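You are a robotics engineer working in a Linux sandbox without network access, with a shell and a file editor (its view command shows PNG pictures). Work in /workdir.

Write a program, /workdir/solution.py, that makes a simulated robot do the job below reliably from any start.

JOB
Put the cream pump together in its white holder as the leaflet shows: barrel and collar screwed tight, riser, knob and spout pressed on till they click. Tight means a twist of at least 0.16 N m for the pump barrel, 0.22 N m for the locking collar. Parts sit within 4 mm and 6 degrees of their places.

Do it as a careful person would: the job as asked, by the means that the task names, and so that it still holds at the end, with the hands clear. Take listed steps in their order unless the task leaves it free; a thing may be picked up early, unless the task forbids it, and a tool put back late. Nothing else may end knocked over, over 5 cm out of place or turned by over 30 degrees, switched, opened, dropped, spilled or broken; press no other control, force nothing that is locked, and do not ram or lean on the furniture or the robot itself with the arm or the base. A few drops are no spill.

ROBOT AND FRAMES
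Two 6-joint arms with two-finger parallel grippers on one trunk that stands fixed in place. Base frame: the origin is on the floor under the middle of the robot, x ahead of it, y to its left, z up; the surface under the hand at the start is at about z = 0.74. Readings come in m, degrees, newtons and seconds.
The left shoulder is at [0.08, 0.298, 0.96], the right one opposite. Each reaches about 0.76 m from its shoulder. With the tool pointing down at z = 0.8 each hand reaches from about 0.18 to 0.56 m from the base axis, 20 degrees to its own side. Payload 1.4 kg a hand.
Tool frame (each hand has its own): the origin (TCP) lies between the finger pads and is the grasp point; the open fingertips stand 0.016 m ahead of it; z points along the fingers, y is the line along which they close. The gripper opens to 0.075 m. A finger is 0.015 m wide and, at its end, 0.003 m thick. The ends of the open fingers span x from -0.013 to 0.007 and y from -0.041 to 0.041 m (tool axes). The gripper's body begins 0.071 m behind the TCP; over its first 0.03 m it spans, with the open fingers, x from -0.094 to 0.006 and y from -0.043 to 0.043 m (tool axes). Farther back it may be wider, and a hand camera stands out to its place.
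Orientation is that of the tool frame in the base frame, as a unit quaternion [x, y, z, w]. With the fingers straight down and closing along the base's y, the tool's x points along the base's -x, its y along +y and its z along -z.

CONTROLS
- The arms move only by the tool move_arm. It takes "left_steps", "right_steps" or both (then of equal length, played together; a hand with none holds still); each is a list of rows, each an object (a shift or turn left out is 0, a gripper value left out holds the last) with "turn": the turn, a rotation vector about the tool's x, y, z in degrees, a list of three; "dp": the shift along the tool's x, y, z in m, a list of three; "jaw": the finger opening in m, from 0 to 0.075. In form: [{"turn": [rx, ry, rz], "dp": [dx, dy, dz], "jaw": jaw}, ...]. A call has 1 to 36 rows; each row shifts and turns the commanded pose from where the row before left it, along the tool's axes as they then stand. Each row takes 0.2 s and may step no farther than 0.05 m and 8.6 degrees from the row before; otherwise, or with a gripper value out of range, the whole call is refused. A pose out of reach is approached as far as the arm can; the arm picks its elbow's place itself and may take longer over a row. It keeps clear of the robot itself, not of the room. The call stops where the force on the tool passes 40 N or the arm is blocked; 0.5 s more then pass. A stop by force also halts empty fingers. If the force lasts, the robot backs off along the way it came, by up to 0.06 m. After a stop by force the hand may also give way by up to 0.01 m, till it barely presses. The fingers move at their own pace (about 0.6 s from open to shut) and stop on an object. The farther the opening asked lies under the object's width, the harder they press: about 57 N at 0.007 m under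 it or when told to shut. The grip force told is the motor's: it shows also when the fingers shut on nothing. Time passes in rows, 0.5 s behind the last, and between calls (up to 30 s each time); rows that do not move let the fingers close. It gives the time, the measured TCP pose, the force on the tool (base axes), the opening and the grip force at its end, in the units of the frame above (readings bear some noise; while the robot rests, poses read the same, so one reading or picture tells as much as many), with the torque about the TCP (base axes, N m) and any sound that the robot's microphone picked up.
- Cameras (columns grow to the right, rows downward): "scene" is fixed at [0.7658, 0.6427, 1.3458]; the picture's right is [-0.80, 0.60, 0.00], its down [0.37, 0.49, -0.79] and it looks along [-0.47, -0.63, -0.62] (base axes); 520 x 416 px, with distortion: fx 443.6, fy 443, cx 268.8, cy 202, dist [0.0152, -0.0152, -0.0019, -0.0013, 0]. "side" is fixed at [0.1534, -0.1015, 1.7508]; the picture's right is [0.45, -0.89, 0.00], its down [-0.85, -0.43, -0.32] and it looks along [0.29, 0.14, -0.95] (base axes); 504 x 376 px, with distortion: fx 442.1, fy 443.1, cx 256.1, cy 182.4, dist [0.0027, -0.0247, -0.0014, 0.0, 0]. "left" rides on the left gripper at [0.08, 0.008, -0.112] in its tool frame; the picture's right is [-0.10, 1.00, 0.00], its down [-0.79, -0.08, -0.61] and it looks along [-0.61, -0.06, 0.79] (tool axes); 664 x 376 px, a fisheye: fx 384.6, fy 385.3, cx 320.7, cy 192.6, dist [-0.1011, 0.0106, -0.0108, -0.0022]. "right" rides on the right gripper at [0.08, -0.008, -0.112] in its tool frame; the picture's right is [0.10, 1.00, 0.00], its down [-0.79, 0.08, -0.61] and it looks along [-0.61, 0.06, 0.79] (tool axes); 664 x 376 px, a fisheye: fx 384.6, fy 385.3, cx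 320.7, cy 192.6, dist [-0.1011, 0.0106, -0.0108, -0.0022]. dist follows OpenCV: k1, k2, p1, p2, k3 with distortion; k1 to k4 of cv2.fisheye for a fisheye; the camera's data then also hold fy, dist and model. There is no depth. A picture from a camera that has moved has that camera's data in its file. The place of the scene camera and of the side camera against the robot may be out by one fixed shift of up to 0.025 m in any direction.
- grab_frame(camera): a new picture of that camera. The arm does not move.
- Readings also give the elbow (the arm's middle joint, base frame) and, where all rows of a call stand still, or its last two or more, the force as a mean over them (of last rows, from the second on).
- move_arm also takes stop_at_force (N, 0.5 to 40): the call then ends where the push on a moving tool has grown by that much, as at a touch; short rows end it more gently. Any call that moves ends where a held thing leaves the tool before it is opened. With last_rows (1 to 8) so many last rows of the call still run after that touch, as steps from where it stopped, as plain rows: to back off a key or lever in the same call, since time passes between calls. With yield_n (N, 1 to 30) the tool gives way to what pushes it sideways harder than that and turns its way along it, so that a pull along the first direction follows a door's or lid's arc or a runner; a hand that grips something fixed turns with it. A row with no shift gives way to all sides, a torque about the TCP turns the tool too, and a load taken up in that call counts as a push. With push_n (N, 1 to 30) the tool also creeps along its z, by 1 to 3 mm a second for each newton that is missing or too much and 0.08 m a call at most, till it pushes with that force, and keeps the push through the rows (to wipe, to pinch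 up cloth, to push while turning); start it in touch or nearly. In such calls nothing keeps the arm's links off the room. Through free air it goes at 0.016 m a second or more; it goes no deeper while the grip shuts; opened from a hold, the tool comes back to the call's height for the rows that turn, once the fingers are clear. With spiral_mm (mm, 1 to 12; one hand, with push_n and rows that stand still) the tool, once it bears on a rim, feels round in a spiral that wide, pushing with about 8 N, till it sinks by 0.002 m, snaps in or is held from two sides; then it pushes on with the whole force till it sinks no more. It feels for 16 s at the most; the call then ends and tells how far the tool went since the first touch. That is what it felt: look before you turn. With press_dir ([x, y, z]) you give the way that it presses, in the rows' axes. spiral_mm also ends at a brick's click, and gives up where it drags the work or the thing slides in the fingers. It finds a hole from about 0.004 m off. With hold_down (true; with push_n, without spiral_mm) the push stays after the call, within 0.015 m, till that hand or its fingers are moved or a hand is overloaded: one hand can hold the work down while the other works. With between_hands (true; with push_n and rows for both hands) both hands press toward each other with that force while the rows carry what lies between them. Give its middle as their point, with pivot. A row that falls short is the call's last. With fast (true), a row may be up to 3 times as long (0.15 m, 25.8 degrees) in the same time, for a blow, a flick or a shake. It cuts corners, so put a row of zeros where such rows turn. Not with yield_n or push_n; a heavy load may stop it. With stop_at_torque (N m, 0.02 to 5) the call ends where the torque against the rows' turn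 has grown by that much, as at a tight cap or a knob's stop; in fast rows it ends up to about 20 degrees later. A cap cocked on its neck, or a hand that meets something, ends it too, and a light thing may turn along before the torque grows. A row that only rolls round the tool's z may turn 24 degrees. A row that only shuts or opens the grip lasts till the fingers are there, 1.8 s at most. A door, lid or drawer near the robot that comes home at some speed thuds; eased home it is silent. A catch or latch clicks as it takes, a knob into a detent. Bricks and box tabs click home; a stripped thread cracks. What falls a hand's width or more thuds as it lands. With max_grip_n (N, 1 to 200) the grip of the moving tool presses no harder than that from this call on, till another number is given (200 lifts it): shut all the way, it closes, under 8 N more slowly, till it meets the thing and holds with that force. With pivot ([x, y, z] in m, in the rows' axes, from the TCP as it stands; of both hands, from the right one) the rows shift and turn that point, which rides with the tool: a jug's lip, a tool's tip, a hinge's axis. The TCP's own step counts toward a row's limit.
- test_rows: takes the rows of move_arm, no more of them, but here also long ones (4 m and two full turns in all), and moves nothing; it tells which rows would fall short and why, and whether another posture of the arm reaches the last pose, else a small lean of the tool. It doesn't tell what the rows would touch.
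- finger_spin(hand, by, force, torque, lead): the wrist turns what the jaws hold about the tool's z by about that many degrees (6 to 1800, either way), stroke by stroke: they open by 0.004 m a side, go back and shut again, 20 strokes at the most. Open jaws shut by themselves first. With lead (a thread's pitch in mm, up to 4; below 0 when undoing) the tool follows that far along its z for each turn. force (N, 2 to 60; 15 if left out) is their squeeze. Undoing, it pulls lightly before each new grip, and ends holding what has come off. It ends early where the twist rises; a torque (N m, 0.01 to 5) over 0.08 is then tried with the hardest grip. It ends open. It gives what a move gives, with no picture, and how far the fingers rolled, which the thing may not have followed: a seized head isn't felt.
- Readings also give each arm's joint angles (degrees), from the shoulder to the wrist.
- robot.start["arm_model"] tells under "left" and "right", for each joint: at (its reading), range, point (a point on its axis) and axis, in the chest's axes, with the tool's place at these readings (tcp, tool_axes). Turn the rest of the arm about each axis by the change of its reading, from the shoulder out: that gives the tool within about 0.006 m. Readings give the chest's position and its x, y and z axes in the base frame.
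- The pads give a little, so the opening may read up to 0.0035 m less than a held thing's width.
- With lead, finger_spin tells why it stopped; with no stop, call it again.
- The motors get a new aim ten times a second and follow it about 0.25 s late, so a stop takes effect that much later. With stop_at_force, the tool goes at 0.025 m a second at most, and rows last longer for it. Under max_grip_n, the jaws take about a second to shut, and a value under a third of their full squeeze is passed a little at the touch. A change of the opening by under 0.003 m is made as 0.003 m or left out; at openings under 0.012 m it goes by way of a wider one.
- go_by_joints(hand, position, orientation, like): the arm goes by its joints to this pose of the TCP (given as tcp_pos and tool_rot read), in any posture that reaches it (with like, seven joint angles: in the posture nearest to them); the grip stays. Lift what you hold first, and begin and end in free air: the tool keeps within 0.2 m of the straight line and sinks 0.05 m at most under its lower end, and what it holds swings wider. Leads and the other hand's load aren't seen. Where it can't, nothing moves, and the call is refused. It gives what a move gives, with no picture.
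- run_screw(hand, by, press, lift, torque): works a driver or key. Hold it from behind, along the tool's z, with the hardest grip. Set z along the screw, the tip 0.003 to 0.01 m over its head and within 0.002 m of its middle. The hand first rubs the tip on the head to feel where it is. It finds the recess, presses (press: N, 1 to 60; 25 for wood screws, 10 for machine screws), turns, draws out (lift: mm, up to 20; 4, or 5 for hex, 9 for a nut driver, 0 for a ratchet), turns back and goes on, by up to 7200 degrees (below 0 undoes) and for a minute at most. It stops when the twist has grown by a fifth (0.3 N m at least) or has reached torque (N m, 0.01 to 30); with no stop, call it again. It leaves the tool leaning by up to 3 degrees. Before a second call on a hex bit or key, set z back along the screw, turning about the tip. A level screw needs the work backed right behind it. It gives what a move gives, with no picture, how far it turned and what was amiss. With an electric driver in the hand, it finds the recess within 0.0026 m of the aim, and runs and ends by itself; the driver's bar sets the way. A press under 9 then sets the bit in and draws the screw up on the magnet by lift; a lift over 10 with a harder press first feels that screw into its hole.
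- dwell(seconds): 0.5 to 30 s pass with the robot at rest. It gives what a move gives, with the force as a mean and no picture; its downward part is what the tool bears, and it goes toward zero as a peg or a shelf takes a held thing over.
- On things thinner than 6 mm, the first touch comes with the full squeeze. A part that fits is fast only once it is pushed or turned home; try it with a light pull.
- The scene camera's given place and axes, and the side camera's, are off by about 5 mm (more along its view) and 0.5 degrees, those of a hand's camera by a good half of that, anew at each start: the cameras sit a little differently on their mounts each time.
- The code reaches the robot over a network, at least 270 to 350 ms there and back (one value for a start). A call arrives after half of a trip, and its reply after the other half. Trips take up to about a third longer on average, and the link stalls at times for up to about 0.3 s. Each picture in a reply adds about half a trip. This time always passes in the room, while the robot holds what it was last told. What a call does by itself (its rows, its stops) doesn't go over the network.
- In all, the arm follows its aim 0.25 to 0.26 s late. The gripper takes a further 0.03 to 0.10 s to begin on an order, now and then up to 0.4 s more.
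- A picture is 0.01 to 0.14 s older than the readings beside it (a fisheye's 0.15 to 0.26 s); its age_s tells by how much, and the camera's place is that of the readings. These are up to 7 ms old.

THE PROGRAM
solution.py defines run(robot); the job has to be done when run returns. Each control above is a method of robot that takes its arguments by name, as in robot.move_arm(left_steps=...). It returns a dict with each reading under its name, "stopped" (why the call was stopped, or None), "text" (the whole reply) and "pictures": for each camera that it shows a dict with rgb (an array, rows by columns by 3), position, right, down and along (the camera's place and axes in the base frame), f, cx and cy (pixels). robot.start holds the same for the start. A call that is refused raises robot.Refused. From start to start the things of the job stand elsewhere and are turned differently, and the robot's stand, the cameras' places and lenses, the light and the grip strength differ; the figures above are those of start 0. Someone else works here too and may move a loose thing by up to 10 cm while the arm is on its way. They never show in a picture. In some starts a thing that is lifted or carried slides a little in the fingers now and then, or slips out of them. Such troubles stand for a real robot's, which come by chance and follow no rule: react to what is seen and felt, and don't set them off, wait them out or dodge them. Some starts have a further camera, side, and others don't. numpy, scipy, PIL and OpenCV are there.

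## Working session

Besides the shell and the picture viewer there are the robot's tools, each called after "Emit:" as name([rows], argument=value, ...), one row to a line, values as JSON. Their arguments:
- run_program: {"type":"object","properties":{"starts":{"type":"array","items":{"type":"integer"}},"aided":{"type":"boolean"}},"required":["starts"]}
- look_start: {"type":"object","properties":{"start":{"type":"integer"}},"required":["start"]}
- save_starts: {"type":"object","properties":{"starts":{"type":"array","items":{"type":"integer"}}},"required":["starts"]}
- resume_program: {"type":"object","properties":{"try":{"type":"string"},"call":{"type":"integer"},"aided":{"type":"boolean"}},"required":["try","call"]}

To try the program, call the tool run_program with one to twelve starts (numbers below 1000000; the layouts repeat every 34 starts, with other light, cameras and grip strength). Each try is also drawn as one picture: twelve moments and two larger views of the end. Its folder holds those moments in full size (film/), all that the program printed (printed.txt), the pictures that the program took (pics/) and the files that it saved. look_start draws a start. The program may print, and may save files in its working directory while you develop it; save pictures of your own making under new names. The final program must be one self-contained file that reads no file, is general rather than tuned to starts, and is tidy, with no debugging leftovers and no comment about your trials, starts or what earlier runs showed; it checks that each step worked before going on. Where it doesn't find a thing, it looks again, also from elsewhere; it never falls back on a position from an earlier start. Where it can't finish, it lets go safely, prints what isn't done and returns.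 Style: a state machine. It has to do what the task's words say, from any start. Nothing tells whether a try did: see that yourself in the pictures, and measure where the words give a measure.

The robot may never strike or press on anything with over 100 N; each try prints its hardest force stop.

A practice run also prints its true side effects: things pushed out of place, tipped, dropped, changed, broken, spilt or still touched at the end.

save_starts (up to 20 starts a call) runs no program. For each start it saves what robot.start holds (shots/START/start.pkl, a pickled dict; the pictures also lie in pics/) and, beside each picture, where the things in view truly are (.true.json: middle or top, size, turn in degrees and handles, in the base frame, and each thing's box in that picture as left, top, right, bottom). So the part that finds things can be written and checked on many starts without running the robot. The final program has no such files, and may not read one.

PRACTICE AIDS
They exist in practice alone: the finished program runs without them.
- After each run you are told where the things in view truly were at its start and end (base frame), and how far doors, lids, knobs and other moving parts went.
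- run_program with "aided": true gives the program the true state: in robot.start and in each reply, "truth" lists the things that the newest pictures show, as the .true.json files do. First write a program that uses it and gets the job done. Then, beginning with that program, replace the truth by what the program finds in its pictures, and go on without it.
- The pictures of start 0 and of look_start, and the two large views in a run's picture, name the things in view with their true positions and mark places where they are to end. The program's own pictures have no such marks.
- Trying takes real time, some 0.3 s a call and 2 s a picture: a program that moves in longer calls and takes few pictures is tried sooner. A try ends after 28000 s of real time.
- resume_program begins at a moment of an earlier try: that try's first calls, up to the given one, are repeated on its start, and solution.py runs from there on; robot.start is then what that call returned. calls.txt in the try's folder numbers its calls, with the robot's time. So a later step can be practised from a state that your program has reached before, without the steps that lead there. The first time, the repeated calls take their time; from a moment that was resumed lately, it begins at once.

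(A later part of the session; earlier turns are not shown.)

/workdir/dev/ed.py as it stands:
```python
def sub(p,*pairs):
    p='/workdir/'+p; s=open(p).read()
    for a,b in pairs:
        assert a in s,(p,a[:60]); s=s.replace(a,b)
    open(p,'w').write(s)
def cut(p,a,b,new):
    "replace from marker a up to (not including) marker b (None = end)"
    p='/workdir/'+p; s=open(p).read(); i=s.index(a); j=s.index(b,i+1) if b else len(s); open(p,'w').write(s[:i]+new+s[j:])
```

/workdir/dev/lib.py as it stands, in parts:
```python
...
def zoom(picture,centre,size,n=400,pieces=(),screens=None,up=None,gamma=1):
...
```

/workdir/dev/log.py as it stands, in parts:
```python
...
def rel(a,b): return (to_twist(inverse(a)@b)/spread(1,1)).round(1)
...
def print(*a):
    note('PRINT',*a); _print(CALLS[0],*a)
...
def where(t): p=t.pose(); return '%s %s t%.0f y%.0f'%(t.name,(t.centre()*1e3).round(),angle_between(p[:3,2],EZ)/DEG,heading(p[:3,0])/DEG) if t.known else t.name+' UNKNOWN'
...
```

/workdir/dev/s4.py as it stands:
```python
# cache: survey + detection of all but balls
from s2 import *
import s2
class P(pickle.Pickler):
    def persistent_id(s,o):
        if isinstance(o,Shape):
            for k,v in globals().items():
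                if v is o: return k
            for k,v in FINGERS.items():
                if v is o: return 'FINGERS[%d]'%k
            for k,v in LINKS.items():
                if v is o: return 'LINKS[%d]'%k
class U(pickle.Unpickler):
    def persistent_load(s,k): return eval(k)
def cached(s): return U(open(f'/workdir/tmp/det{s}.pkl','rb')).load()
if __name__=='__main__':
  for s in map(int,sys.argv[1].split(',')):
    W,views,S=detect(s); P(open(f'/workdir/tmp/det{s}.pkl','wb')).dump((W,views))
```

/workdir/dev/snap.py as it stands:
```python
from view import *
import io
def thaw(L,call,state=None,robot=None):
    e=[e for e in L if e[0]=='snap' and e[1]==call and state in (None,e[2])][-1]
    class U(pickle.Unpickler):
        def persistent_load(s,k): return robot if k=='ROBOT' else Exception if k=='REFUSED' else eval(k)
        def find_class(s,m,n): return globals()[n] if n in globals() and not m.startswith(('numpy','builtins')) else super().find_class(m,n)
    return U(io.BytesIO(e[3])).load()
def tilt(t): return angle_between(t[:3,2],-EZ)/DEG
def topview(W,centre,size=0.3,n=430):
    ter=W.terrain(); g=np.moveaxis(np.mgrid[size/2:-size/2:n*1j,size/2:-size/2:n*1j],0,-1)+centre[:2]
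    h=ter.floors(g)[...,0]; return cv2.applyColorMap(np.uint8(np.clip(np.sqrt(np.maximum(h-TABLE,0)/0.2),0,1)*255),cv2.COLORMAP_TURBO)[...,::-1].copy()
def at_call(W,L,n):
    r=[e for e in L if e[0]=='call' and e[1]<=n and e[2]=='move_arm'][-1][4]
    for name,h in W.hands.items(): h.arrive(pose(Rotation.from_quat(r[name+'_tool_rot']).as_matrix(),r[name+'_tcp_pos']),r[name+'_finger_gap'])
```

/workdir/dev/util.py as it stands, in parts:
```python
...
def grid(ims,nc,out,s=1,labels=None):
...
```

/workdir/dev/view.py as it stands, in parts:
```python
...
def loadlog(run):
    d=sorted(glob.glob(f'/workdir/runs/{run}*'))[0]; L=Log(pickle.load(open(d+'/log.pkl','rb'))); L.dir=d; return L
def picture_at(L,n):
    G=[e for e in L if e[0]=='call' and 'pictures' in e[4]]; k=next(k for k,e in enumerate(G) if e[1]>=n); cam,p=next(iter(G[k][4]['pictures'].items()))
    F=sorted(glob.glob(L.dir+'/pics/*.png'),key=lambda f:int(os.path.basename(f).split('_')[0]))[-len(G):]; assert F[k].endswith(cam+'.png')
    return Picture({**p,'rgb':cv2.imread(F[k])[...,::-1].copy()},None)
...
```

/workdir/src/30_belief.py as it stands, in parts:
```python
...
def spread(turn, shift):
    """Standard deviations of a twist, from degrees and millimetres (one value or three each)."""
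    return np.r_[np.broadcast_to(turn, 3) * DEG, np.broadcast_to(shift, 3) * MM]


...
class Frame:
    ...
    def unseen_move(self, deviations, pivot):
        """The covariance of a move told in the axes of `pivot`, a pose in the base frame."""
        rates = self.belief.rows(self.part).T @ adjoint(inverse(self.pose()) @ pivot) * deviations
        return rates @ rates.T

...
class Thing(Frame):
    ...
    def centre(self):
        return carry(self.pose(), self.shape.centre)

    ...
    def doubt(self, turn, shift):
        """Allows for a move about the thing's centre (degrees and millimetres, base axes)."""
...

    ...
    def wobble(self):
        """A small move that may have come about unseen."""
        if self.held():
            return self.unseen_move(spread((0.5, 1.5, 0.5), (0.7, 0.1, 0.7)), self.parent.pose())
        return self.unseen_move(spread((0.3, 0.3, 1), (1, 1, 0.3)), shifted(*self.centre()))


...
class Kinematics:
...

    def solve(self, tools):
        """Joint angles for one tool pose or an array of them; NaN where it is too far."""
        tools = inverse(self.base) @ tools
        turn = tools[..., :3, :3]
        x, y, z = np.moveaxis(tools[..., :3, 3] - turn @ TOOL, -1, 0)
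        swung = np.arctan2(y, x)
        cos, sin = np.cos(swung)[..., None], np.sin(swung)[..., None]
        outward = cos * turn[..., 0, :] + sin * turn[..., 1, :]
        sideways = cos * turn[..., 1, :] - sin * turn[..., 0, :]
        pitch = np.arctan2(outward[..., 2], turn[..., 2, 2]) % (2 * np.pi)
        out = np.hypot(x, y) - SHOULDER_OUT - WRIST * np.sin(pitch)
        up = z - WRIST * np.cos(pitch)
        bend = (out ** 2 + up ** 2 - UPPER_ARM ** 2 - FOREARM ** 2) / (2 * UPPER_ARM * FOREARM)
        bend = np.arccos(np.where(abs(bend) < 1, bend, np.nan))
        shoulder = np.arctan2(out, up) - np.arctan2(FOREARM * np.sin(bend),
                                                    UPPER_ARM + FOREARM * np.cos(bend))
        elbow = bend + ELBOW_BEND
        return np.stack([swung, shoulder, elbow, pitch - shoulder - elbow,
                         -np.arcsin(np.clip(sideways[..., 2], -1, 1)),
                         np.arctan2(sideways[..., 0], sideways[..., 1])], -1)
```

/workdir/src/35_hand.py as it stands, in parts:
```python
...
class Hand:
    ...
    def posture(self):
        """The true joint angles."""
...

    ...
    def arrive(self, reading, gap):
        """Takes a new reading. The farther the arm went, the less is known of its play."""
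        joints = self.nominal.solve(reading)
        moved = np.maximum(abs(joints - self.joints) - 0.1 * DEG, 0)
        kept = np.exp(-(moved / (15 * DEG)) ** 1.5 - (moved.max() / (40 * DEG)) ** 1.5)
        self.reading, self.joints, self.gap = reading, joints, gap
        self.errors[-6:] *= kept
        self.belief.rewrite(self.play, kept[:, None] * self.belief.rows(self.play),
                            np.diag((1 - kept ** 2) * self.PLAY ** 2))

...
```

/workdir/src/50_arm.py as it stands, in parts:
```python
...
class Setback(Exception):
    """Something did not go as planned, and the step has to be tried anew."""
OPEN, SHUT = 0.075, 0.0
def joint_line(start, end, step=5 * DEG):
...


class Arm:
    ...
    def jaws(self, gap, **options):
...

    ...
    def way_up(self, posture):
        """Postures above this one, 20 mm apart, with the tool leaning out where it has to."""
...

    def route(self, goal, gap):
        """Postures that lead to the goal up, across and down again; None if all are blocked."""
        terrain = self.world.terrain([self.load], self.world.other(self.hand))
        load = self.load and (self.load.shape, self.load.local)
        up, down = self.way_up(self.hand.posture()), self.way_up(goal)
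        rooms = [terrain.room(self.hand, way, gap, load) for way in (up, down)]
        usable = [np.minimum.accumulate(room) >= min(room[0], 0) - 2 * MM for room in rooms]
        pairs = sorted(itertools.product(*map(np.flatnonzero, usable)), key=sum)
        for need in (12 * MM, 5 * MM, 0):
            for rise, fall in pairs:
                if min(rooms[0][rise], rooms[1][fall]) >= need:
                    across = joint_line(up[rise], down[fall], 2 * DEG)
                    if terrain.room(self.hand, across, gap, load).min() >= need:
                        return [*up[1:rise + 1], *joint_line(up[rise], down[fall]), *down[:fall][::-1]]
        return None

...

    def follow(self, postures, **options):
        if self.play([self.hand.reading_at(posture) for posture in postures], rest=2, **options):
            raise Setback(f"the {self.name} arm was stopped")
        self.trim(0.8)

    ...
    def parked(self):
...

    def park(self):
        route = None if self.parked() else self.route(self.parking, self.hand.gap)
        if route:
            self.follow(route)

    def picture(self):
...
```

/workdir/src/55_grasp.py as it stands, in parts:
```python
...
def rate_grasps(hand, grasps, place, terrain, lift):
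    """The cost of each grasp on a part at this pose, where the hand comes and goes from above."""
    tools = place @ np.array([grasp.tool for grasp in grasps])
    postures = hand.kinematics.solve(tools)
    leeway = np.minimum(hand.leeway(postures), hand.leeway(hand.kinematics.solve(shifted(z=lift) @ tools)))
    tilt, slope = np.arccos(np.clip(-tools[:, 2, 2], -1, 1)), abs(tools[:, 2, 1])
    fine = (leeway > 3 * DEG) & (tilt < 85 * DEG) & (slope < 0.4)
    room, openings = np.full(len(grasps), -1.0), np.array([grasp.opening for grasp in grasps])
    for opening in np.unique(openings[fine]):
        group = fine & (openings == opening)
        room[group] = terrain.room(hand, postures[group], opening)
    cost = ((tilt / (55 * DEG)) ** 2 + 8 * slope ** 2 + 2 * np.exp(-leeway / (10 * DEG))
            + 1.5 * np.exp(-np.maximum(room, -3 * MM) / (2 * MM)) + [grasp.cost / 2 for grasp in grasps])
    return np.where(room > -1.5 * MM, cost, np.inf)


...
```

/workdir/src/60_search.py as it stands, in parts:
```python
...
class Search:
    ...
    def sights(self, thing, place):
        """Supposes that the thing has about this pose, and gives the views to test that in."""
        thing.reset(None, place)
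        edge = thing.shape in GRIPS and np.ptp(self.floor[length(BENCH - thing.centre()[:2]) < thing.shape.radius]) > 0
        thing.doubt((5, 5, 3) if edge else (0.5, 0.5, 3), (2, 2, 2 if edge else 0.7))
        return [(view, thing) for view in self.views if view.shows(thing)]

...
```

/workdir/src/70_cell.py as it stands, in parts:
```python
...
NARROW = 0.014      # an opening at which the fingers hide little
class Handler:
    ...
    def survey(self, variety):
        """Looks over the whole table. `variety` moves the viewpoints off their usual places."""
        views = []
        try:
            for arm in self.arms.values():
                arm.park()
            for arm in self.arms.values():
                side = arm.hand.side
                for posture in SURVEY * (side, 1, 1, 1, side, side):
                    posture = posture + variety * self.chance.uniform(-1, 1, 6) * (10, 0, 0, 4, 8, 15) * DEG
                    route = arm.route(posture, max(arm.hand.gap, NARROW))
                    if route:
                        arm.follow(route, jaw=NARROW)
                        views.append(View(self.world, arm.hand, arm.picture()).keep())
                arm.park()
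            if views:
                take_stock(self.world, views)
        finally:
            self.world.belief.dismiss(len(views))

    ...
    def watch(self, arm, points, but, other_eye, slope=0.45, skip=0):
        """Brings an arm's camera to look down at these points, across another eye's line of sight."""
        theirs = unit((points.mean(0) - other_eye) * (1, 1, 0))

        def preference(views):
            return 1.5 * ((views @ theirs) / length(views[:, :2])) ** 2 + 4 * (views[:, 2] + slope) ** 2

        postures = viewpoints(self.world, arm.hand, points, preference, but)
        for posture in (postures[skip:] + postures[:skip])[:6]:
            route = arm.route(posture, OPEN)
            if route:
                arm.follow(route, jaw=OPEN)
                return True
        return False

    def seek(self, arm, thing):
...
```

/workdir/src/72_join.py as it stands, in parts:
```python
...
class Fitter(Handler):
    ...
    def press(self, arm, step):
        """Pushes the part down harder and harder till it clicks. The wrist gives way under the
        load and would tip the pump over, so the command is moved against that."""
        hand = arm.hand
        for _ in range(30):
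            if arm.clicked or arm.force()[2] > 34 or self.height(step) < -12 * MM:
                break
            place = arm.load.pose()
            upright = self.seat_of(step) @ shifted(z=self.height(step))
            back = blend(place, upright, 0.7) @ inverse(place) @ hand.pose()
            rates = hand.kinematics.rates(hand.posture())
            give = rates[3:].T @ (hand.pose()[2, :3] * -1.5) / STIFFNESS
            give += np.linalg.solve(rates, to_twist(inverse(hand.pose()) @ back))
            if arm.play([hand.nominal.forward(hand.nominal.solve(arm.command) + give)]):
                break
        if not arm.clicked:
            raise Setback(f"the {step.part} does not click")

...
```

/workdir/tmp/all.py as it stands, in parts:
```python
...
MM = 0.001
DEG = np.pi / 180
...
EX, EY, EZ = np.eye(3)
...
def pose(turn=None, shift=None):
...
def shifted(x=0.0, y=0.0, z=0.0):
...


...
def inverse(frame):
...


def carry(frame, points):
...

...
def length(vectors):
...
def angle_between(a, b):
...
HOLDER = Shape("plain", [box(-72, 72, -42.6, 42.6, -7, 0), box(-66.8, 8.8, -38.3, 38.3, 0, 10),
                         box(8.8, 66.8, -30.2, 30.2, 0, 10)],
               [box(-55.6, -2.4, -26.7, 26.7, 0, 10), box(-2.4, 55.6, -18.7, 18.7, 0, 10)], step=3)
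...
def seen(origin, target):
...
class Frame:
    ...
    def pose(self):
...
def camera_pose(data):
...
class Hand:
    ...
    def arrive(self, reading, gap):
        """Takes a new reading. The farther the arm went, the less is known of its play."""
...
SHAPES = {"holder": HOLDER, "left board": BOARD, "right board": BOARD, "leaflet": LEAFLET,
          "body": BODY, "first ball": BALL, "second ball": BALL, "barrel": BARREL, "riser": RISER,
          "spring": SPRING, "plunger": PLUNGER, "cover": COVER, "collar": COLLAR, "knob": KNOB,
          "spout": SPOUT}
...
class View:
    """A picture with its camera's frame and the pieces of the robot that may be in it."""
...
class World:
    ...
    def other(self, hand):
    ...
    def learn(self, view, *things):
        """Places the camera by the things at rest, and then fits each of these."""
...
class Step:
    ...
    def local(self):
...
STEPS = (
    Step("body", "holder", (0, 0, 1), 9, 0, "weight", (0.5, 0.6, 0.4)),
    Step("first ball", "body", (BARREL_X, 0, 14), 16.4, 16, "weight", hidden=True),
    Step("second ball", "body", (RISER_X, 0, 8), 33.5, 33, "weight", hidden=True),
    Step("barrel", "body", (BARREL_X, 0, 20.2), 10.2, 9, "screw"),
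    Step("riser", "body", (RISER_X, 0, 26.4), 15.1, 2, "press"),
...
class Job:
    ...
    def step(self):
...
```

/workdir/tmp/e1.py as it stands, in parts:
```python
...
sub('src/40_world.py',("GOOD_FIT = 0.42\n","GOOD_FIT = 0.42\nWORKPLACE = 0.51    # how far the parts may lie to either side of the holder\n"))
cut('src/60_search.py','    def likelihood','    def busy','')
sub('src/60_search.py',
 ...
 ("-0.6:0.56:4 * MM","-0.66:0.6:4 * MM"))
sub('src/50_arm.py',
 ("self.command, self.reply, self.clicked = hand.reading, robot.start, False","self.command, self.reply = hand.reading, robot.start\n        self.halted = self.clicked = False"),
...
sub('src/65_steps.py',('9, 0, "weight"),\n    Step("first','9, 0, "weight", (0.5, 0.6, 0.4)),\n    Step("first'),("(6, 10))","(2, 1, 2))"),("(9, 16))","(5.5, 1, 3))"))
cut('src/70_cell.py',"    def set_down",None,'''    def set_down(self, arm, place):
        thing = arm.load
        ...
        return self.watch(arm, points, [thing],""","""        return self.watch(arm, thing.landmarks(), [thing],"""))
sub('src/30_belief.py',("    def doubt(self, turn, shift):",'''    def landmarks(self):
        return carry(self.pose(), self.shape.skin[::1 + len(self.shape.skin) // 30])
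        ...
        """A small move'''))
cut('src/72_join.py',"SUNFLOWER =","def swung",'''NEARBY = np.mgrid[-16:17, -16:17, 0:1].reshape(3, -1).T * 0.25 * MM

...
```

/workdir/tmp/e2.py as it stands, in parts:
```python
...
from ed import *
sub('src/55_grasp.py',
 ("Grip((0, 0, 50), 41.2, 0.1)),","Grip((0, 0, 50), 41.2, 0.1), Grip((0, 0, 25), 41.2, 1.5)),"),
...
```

```bash
cd /workdir/dev && python - <<'E'
from ed import *
cut('src/50_arm.py','    def route(self, goal, gap):','    def follow(self','''    def route(self, goal, jaw=None):
        """Two lists of postures that lead to the goal: up, and then across and down while the
        fingers go to `jaw`. None if all ways are blocked."""
        terrain = self.world.terrain([self.load], self.world.other(self.hand))
        load, gap = self.load and (self.load.shape, self.load.local), self.hand.gap
        gaps = [gap] if jaw is None or abs(jaw - gap) < 3 * MM else np.linspace(gap, jaw, 3)

        def room(postures, openings):
            return np.min([terrain.room(self.hand, postures, opening, load) for opening in openings], 0)

        def passable(way, openings):
            rooms = room(way, openings)
            return np.flatnonzero(np.minimum.accumulate(rooms) >= min(rooms[0], 0) - 2 * MM)

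        up, down = self.way_up(self.hand.posture()), self.way_up(goal)
        pairs = sorted(itertools.product(passable(up, gaps[:1]), passable(down, gaps)), key=sum)
        leaving, arriving = room(up, gaps), room(down, gaps)
        for need, (rise, fall) in itertools.product((12 * MM, 5 * MM, 0), pairs):
            if (min(leaving[rise], arriving[fall]) >= need
                    and room(joint_line(up[rise], down[fall], 2 * DEG), gaps).min() >= need):
                first = int(np.argmax(np.minimum.accumulate(leaving[rise::-1])[::-1] >= need))
                way = [*up[1:rise + 1], *joint_line(up[rise], down[fall]), *down[:fall][::-1]]
                return way[:first * (len(gaps) > 1)], way[first * (len(gaps) > 1):]
        return None

    def go(self, goal, jaw=None):
        """Goes to a posture through free air, if there is a way."""
        route = self.route(goal, jaw)
        if route:
            if route[0]:
                self.follow(route[0])
            self.follow(route[1], jaw=jaw)
            if jaw is not None and abs(self.hand.gap - jaw) > 6 * MM:
                self.jaws(jaw)
        return route is not None

    def travel(self, goal, jaw=None):
        """Goes to a posture, after the other arm has made way if it must."""
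        if not self.go(goal, jaw):
            self.partner.park()
            if not self.go(goal, jaw):
                raise Setback(f"no free way for the {self.name} arm")

''')
sub('src/50_arm.py',('''        route = None if self.parked() else self.route(self.parking, self.hand.gap)
        if route:
            self.follow(route)
''','''        if not self.parked():
            self.go(self.parking)
'''))
sub('src/70_cell.py',('''                    route = arm.route(posture, max(arm.hand.gap, NARROW))
                    if route:
                        arm.follow(route, jaw=NARROW)
''','''                    if arm.go(posture, NARROW):
'''),('''        for posture in (postures[skip:] + postures[:skip])[:6]:
            route = arm.route(posture, OPEN)
            if route:
                arm.follow(route, jaw=OPEN)
                return True
        return False
''','''        return any(arm.go(posture, OPEN) for posture in (postures[skip:] + postures[:skip])[:6])
'''))
sub('src/30_belief.py',('''        return self.unseen_move(spread((0.3, 0.3, 1), (1, 1, 0.3)), shifted(*self.centre()))''','''        return self.unseen_move(spread((0.3, 0.3, 1), (1, 1, 0.3)) * (self.shape is not HOLDER), shifted(*self.centre()))'''),
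('''    def solve(self, tools):
        """Joint angles for one tool pose or an array of them; NaN where it is too far."""''','''    def solve(self, tools, too_far=np.nan):
        """Joint angles for one tool pose or an array of them. `too_far` stands for the elbow's bend
        where there is none."""'''),
("bend = np.arccos(np.where(abs(bend) < 1, bend, np.nan))","bend = np.where(abs(bend) < 1, np.arccos(np.clip(bend, -1, 1)), too_far)"))
sub('src/35_hand.py',("        joints = self.nominal.solve(reading)\n","        joints = self.nominal.solve(reading, 0)\n"))
sub('src/72_join.py',("hand.nominal.solve(arm.command) + give","hand.nominal.solve(arm.command, 0) + give"))
sub('src/55_grasp.py',('''    cost = ((tilt / (55 * DEG)) ** 2 + 8 * slope ** 2 + 2 * np.exp(-leeway / (10 * DEG))
''','''    shaky = 3 * np.exp((30 - postures[:, 2] / DEG) / 10)       # a stretched arm is hard to steer
    cost = ((tilt / (55 * DEG)) ** 2 + 8 * slope ** 2 + 2 * np.exp(-leeway / (10 * DEG)) + shaky
'''))
sub('src/60_search.py',('''        thing.doubt((5, 5, 3) if edge else (0.5, 0.5, 3), (2, 2, 2 if edge else 0.7))
''','''        tilt = 5 if edge else 0.05 if thing.shape is HOLDER else 0.5
        thing.doubt((tilt, tilt, 3), (2, 2, 2 if edge else 0.7))
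'''))
E
python view.py 033_start44 674,675,688,689,700,701,812,813 knob 0.07; awk '$1>=673 && $1<=692' ../runs/033_start44/notes.txt | cut -c1-130
```

```text
673   < watch left True
674     look r plunger 0.00/0 knob 0.61/41 [ -0.    0.7 -44.1   0.9  -0.3  91.6]
675     look l plunger 0.66/29 knob 0.49/25 [  4.6  -3.5 -44.2   3.7  -2.4  92. ]
678     look r plunger 0.00/0 knob 0.61/41 [ -0.1   0.4 -44.3  -2.    1.   78.5]
679     look l plunger 0.69/28 knob 0.48/30 [  2.1  -0.5 -44.2  -1.    0.9  78.8]
683     look r plunger 0.00/0 knob 0.59/41 [ -0.2  -0.  -44.1  -1.6   0.1  79.9]
684     look l plunger 0.69/28 knob 0.59/24 [  0.5  -0.7 -44.1  -1.2  -0.1  79.9]
686     look r plunger 0.00/0 knob 0.59/39 [  0.1  -0.4 -44.2  -0.6  -0.   79.6]
687     look l plunger 0.71/28 knob 0.55/26 [  0.3  -0.8 -44.2  -0.5  -0.2  79.5]
690   < align None [-0.2  0.1 -0.  -0.3 -0.2 13.5] strain [ 0.   0.1 -0. ] F [-2.  0. -1.] gap 34.3
690   < offer None [-0.2  0.1 -0.  -0.3 -0.2 13.5] strain [ 0.   0.1 -0. ] F [-2.  0. -1.] gap 34.3
692   > peck [-1.2  0.5 -0.  -1.3 -0.   8.1] strain [0.7 0.5 5.4] F [ 0. -0.  3.] gap 34.3
```

View /workdir/tmp/a.png

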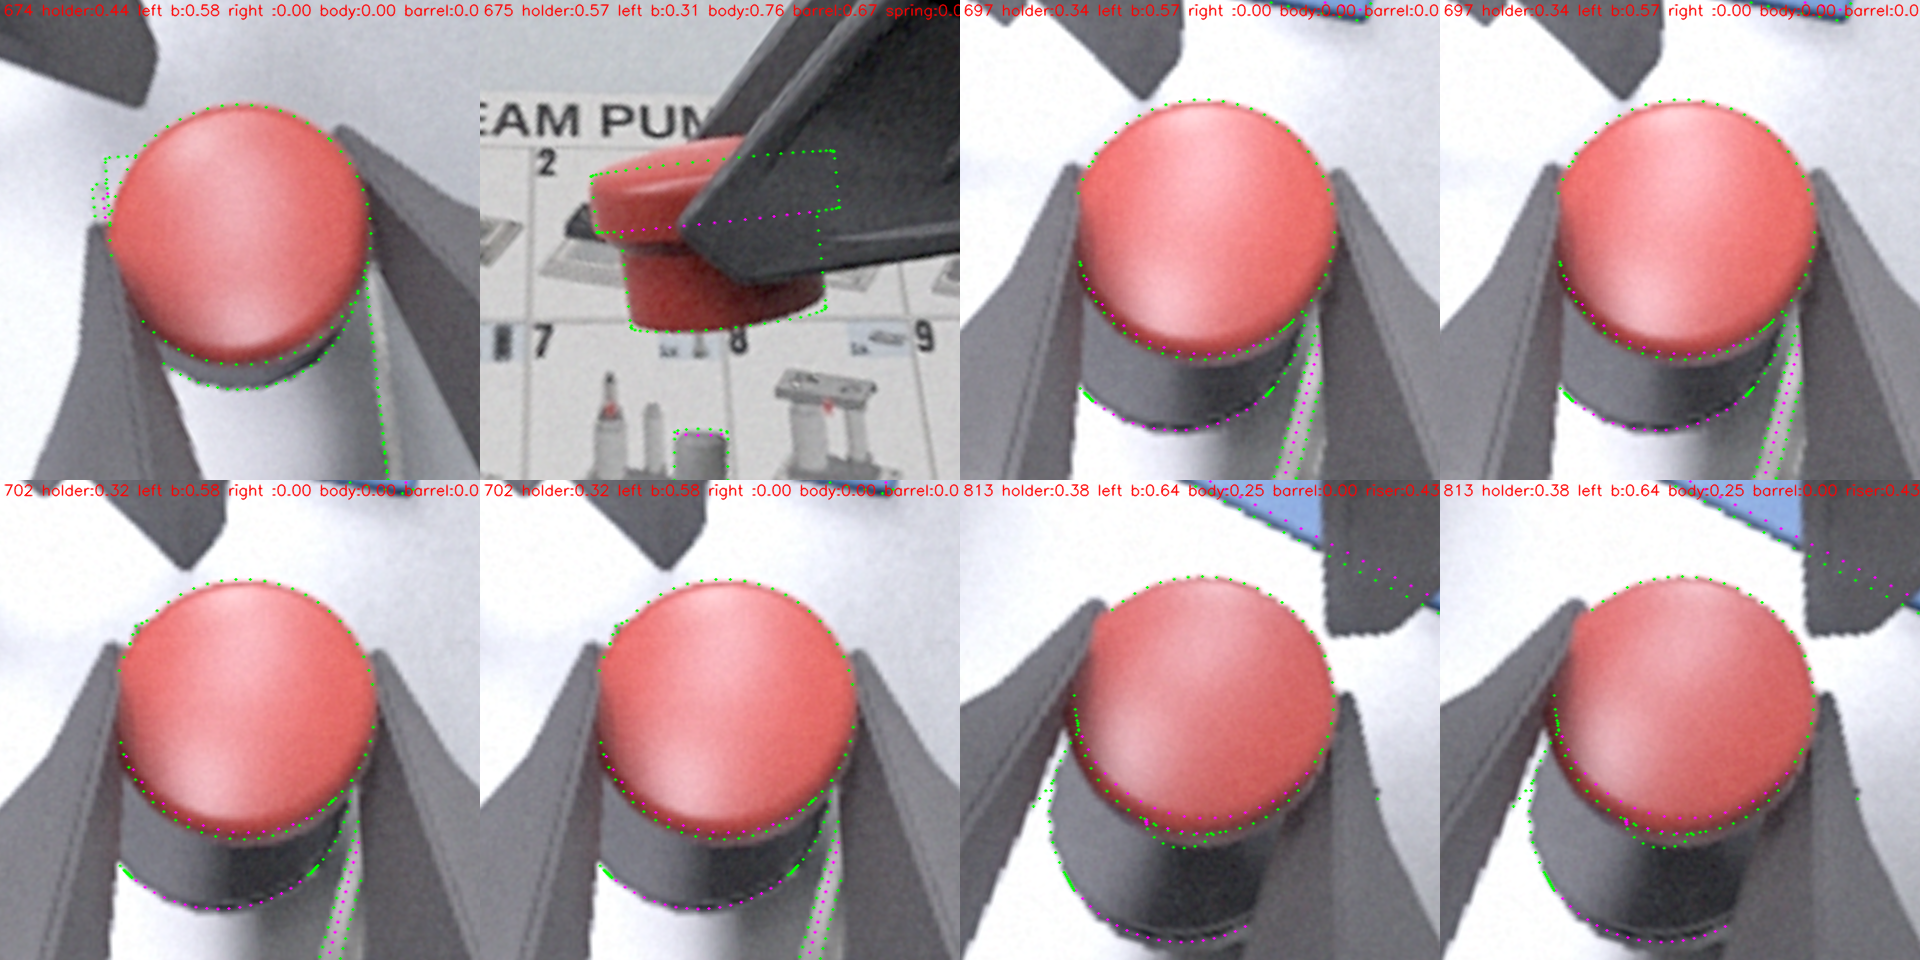

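```bash
cd /workdir/dev && cat > rp.py <<'E'
from snap import *
def looks(L,W,a,b):
    for e in L:
        if e[0]=='call' and a<e[1]<=b:
            if e[2]=='move_arm': at_call(W,[e],e[1])
            else:
                h=W.hands[e[3]['camera']]; h.arrive(camera_pose(e[4]['pictures'][h.name])@inverse(h.mount),h.gap); p=picture_at(L,e[1]); p.gap=h.gap; yield e[1],View(W,h,p)
def states(L,state,part): return [e[1] for e in L if e[0]=='note' and e[2].startswith(f'== {state} {part} ')]
E
cat > k1.py <<'E'
from rp import *
part=sys.argv[1]; sig=float(sys.argv[2]); ims=[]
for run in sys.argv[3:]:
    L=loadlog(run); n=states(L,'insert',part)[0]; job=thaw(L,n,'insert'); W=job.world; th=job.thing; base=W.things[job.step.base]; l0=th.local.copy()
    end=next(e[1] for e in L if e[0]=='note' and e[1]>n and e[2].startswith('  < offer')); first=True; out=[]
    for c,v in looks(L,W,n,end):
        if v.hand is not th.parent and first: th.doubt((sig,sig,0),0.5)
        f=W.learn(v,base,th)[1]
        if v.hand is not th.parent:
            out.append('%.2f %s'%(f.share,rel(l0,th.local)[[0,1,3,4,5]].round(1)))
            if first: ims.append(zoom(v.picture,carry(seen(v.camera,th),th.shape.centre),th.shape.radius*2.6,360,[(th.shape,seen(v.camera,th))],v.robot,v.camera.pose()[2,:3],0.7))
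            first=False
    print(run,' | '.join(out[:3]))
grid(ims,4,'/workdir/tmp/a.png',1)
E
python k1.py knob 0 033_start34 033_start35 033_start40 033_start44;python k1.py knob 7 033_start34 033_start35 033_start40 033_start44
```

```text
033_start34 0.70 [-0.1 -0.   0.8 -0.7 -0.7] | 0.67 [-0.1  0.   0.7 -0.8 -0.5]
033_start35 0.59 [-0.5  0.9  0.4 -0.2  0.2] | 0.64 [-0.6  1.   0.7 -0.2  0.5]
033_start40 0.64 [ 1.  -0.6  0.5  0.9  0.2] | 0.65 [ 1.1 -0.6  0.4  0.9  0.5] | 0.67 [ 1.1 -0.6  0.3  0.8  0.5]
033_start44 0.49 [ 3.5 -1.9  1.   1.3 -0.2] | 0.50 [ 4.6 -2.3  1.   1.   0.2] | 0.58 [ 4.9 -2.8  1.1  1.1  0.2]
033_start34 0.71 [-1.4 -2.9  1.3 -1.  -0.9] | 0.67 [-0.7 -0.4  0.8 -0.9 -0.6]
033_start35 0.62 [-2.   0.9  0.4 -0.5  0.1] | 0.65 [-0.9  1.2  0.7 -0.3  0.5]
033_start40 0.63 [-0.2 -2.5  0.9  0.6 -0. ] | 0.65 [ 0.8 -1.3  0.5  0.8  0.4] | 0.67 [ 1.  -1.2  0.5  0.8  0.5]
033_start44 0.60 [10.7  1.1  0.3  2.3  0.7] | 0.70 [11.3  1.  -0.1  2.9  0.8] | 0.66 [11.7  1.  -0.1  3.1  0.8]
```

```bash
cd /workdir/dev && cat > h1.py <<'E'
from rp import *
ims=[];lab=[]
for run in ['033_start%d'%s for s in (34,35,36,37,38,40,44,46)]:
    L=loadlog(run)
    for part,shown in (('first ball',1),('first ball',2),('second ball',2),('spring',5)):
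        ns=states(L,'advance',part)
        if not ns: ims.append(np.zeros((220,220,3),np.uint8)); lab.append(''); continue
        n=ns[0]; F={e[3]:e for e in L if e[0]=='fit' and e[1]==n}; st=STEPS[shown]; e=F[st.base]; p=picture_at(L,n)
        c=carry(e[11]@st.local,[0,0,0.055 if shown==5 else 0.007]); ims.append(zoom(p,c,0.045,220)); lab.append('%s %.0f'%(run[-2:],angle_between(e[8][:3,:3]@c,-EZ)/DEG))
grid([ims[4*j+i] for i in range(4) for j in range(8)],8,'/workdir/tmp/a.png',1,[lab[4*j+i] for i in range(4) for j in range(8)])
E
python h1.py; cat ../tmp/c1.txt ../tmp/c2.txt | wc -l
```

```text
13
```

View /workdir/tmp/a.png

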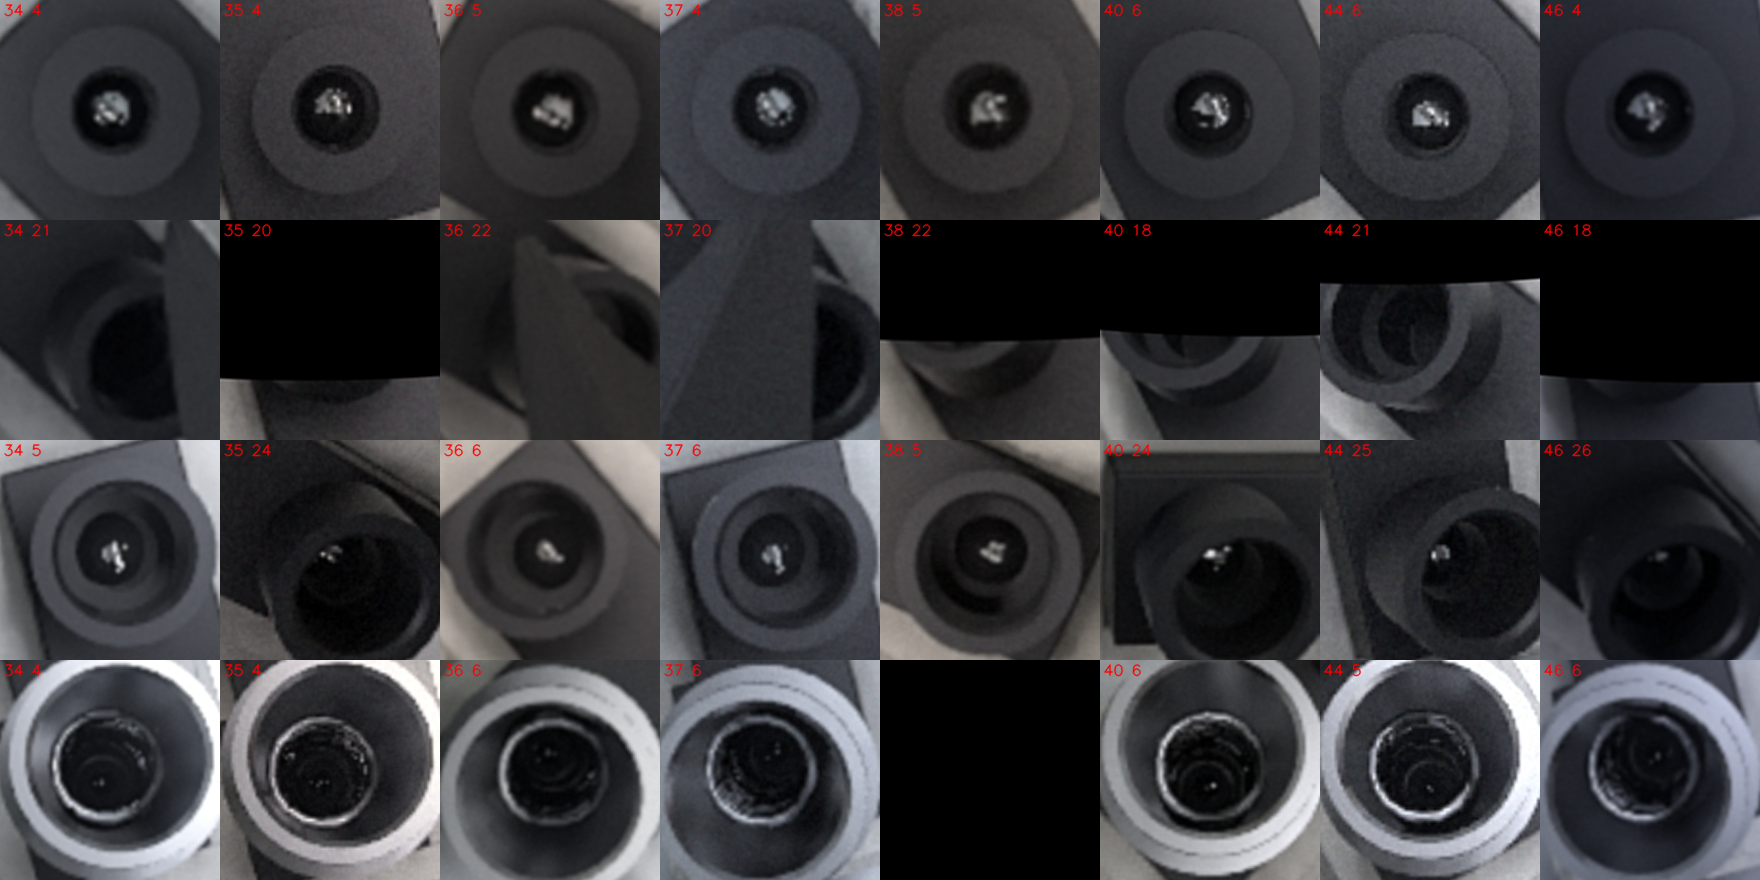

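```bash
cd /workdir/dev && cat > sl.py <<'E'
"jumps of held things between looks, and failed looks"
from view import *
for d in sorted(glob.glob(f'/workdir/runs/{sys.argv[1]}_start*')):
    L=pickle.load(open(d+'/log.pkl','rb')); held=None; out=[]
    for e in L:
        if e[0]=='note':
            if e[2].startswith('  plan'): name=' '.join(e[2].split('[')[0].split()[1:]); hand='left' if '| left' in e[2] else 'right'; held=None
            if e[2].startswith('  < grip'): held=name; last=None
            if e[2].startswith(('== fasten','== recover')): held=None
        if e[0]=='fit' and e[3]==held and e[2]==hand and e[1]!=0:
            a,b=[inverse(e[10])@e[8]@x for x in (e[4],e[11])]; c=SHAPES[held].centre
            dp=(carry(b,c)-carry(a,c))*1e3; dr=angle_between(a[:3,2],b[:3,2])/DEG
            if length(dp)>3 or (dr>4 and 'ball' not in held): out.append('%d %s %s %.0f° s%.2f'%(e[1],held,dp.round(),dr,e[6]))
    print(d[-2:],' | '.join(out))
E
python sl.py 033
```

```text
34 320 spring [-2.  0.  2.] 1° s0.49
35 61 body [ 3.  1. -5.] 3° s0.48
36 
37 409 spring [-3.  0.  2.] 1° s0.50
38 
40 556 collar [-1.  0. -1.] 6° s0.60
41 
44 90 body [-5.  0.  1.] 2° s0.50 | 122 body [-5.  0.  0.] 1° s0.50 | 134 body [-3. -0.  2.] 3° s0.49
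46 
47 97 body [3. 0. 4.] 6° s0.54
```

```bash
cd /workdir/dev && cat ../tmp/c1.txt ../tmp/c2.txt | tail -30 | tr '\n' ';'; pgrep -af surv.py; grep -n "def watch" -A12 ../src/70_cell.py; grep -n "watch(" ../src/*.py; grep -n "def route" ../src/50_arm.py; awk '$1>=44 && $1<=150' ../runs/033_start44/notes.txt | grep -v 'look' | cut -c1-150
```

```text
030_start7 16;030_start8 16;031_start0 16;031_start1 16;031_start2 16;031_start3 16;031_start4 16;031_start6 16;032_start34 16;032_start35 16;032_start36 16;032_start37 16;032_start38 16;032_start40 16;032_start41 16;032_start43 16;032_start44 16;032_start46 16;032_start47 16;032_start48 16;033_start34 16;033_start35 16;033_start36 16;033_start37 16;033_start38 16;033_start40 16;033_start41 16;033_start44 16;033_start46 16;033_start47 16;58:    def watch(self, arm, points, but, other_eye, slope=0.45, skip=0):
59-        """Brings an arm's camera to look down at these points, across another eye's line of sight."""
60-        theirs = unit((points.mean(0) - other_eye) * (1, 1, 0))
61-
62-        def preference(views):
63-            return 1.5 * ((views @ theirs) / length(views[:, :2])) ** 2 + 4 * (views[:, 2] + slope) ** 2
64-
65-        postures = viewpoints(self.world, arm.hand, points, preference, but)
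66-        return any(arm.go(posture, OPEN) for posture in (postures[skip:] + postures[:skip])[:6])
67-
68-    def seek(self, arm, thing):
69-        """Looks for a thing from where the hand is, and failing that from elsewhere."""
70-        if self.sees(arm, thing):
../src/70_cell.py:58:    def watch(self, arm, points, but, other_eye, slope=0.45, skip=0):
../src/70_cell.py:72:        return self.watch(arm, thing.landmarks(), [thing], arm.hand.camera.pose()[:3, 3], 0.7) and self.sees(arm, thing)
../src/72_join.py:54:            self.watch(arm.partner, points, [self.things[step.base], arm.load],
../src/72_join.py:218:                self.watch(arm, points, [thing], arm.hand.camera.pose()[:3, 3], skip=3 * attempt - 3)
../src/72_join.py:231:        self.watch(arm, points[points[:, 2] > thing.centre()[2]], [thing], arm.hand.camera.pose()[:3, 3], 1.5)
141:    def route(self, goal, jaw=None):
44      holder [391.   2. 749.] t0 y-90
44      left board [311. 280. 744.] t0 y-87
44      right board [ 339. -241.  744.] t0 y-86
44      leaflet [704. -19. 871.] t1 y-84
44      body [307. -36. 765.] t9 y-107
44      first ball [226. 275. 755.] t0 y-0
44      second ball [377. 190. 755.] t0 y-0
44      barrel [504. 116. 760.] t90 y74
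44      riser [ 390. -237.  811.] t0 y-86
44      spring [534. 354. 767.] t0 y-0
44      plunger [209.  24. 778.] t0 y-0
44      cover [ 606. -343.  747.] t1 y-177
44      collar [ 250. -404.  750.] t0 y-0
44      knob [ 235. -320.  754.] t11 y0
44      spout [ 396. -312.  778.] t1 y-86
44 == plan body t=107 cpu=61
44   plan body [307. -36. 765.] t9 y-107 | right cost 1.6 at [35.  0. 33.] tilt 4>10 seat
44 == fetch body t=107 cpu=62
53   < grip strain [ 0.2 -0.3 -0.2] F [4. 3. 3.] gap 30.8 off [ 0.1 -0.   0.2 -0.2 -0.7  0.2]
55 == insert body t=151 cpu=64
58   < watch left True
78   < align None [-0.1  0.1  0.1 -0.5 -1.3 12.3] strain [-0.5  0.2 -0.3] F [ 6.  3. -1.] gap 30.8
78   < offer None [-0.1  0.1  0.1 -0.5 -1.3 12.3] strain [-0.5  0.2 -0.3] F [ 6.  3. -1.] gap 30.8
79   > feel [-0.   0.3  0.1 -0.8 -0.7 10.7] strain [0.  0.4 4.2] F [-4. -1.  1.] gap 30.8
87   < feel False [-0.2  0.3 -0.1  3.1  2.1 10.6] strain [-0.5  1.2  3.1] F [-8. -5.  0.] gap 30.8
87   < lower False [-0.2  0.3 -0.1  3.1  2.1 10.6] strain [-0.5  1.2  3.1] F [-8. -5.  0.] gap 30.8
91   < watch left True
109   < align None [ 0.   0.2  0.2 -0.8  0.2 13.9] strain [0.1 0.3 0.3] F [-10.  -6.  -0.] gap 30.8
109   < offer None [ 0.   0.2  0.2 -0.8  0.2 13.9] strain [0.1 0.3 0.3] F [-10.  -6.  -0.] gap 30.8
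111   > feel [-0.5  0.7  0.1 -2.6 -1.3  8.4] strain [-1.2  1.9  5. ] F [-2. -1.  3.] gap 30.8
119   < feel False [-1.   0.7 -0.4  1.8 -0.6  8.8] strain [-3.3  2.4  3.3] F [-7. -3.  2.] gap 30.8
119   < lower False [-1.   0.7 -0.4  1.8 -0.6  8.8] strain [-3.3  2.4  3.3] F [-7. -3.  2.] gap 30.8
123   < watch left True
143   < align None [-0.1 -0.2  0.1  1.  -1.4 11.5] strain [-0.5 -0.4 -0.5] F [-2. -2. -2.] gap 30.8
143   < offer None [-0.1 -0.2  0.1  1.  -1.4 11.5] strain [-0.5 -0.4 -0.5] F [-2. -2. -2.] gap 30.8
146   < lower True [0.  0.  0.1 0.5 0.4 2.5] strain [1.  0.1 3.3] F [-1. -1.  0.] gap 30.8
146 == fasten body t=270 cpu=76
146 == check body t=270 cpu=76
150   < measure True [-0.2  0.6 -0.3  0.2 -0.1 -0. ] strain [0.3 0.3 0.2] F [ 0.  1. -2.] gap 41.6
150 == advance body t=274 cpu=76
150 PRINT The body is in place.
150 == plan first ball t=274 cpu=76
150   plan first ball [226. 274. 756.] t0 y0 | left cost 2.9 at [0. 0. 7.] tilt 30>31 seat
150 == fetch first ball t=274 cpu=77
```

```bash
cd /workdir/dev && awk '$1>=46 && $1<=143' ../runs/033_start44/notes.txt | grep 'look' | cut -c1-110 | awk 'NR<=24'; python view.py 033_start44 52,57,59,60,73,74,141,142 body 0.16
```

```text
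46     look r body 0.65/120 body [309. -35. 764.] t9 y-107
49     look r body 0.63/135 body [309. -35. 764.] t9 y-107
51     look r body 0.63/141 body [309. -35. 764.] t9 y-107
55     look r body 0.52/135 [-104.4  136.4   -9.     3.6   33.7   42.8]
57     look r body 0.55/134 [-104.2  136.3   -9.3    3.4   33.8   42.8]
59     look r holder 0.59/178 body 0.52/135 [ 2.5 -0.4  0.3 -1.1  5.4 27.6]
60     look l holder 0.55/167 body 0.47/68 [ 1.6 -0.2  0.3  1.1  5.6 29.8]
64     look r holder 0.58/195 body 0.64/136 [-0.1 -0.2  0.1 -1.4 -0.9 11.9]
65     look l holder 0.55/151 body 0.54/81 [ 0.2  1.7  1.4 -8.4 -3.7 13.6]
69     look r holder 0.55/193 body 0.49/135 [ 1.  -1.6 -1.1  6.5  2.9 11.2]
70     look l holder 0.57/154 body 0.45/75 [-0.4 -1.5 -1.3  8.6  2.9 13. ]
74     look r holder 0.55/183 body 0.58/136 [-0.5 -0.5 -0.3 -0.8 -0.9 12.7]
75     look l holder 0.55/151 body 0.51/82 [ 0.4  0.5  1.7 -8.3 -4.1 14.9]
90     look r body 0.50/135 [-103.7  136.7   -9.2    3.6   33.7   42.6]
92     look r holder 0.54/176 body 0.50/136 [ 1.2 -0.1 -1.9  8.9  6.3 20.2]
93     look l holder 0.65/171 body 0.74/79 [-0.4  0.2 -2.4 10.9  7.6 22.5]
97     look r holder 0.53/165 body 0.66/135 [ 0.5 -0.4 -0.  -1.6 -1.6 13.3]
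98     look l holder 0.62/150 body 0.46/90 [ 0.4 -0.3  0.  -1.6 -1.7 14.1]
100     look r holder 0.55/183 body 0.63/136 [-0.  -0.4 -0.1 -1.2 -0.5 12.7]
101     look l holder 0.63/150 body 0.46/90 [-0.1 -0.3 -0.1 -1.2 -0.5 13. ]
105     look r holder 0.55/185 body 0.62/136 [ 0.1 -0.1 -0.1  0.8 -0.8 12. ]
106     look l holder 0.63/148 body 0.51/96 [ 0.8  0.8  2.  -6.8 -6.  12.3]
122     look r body 0.50/135 [-104.   136.8   -9.4    3.7   33.7   42.5]
124     look r holder 0.52/181 body 0.51/135 [-0.4 -0.  -2.1  7.   5.1 19.5]
```

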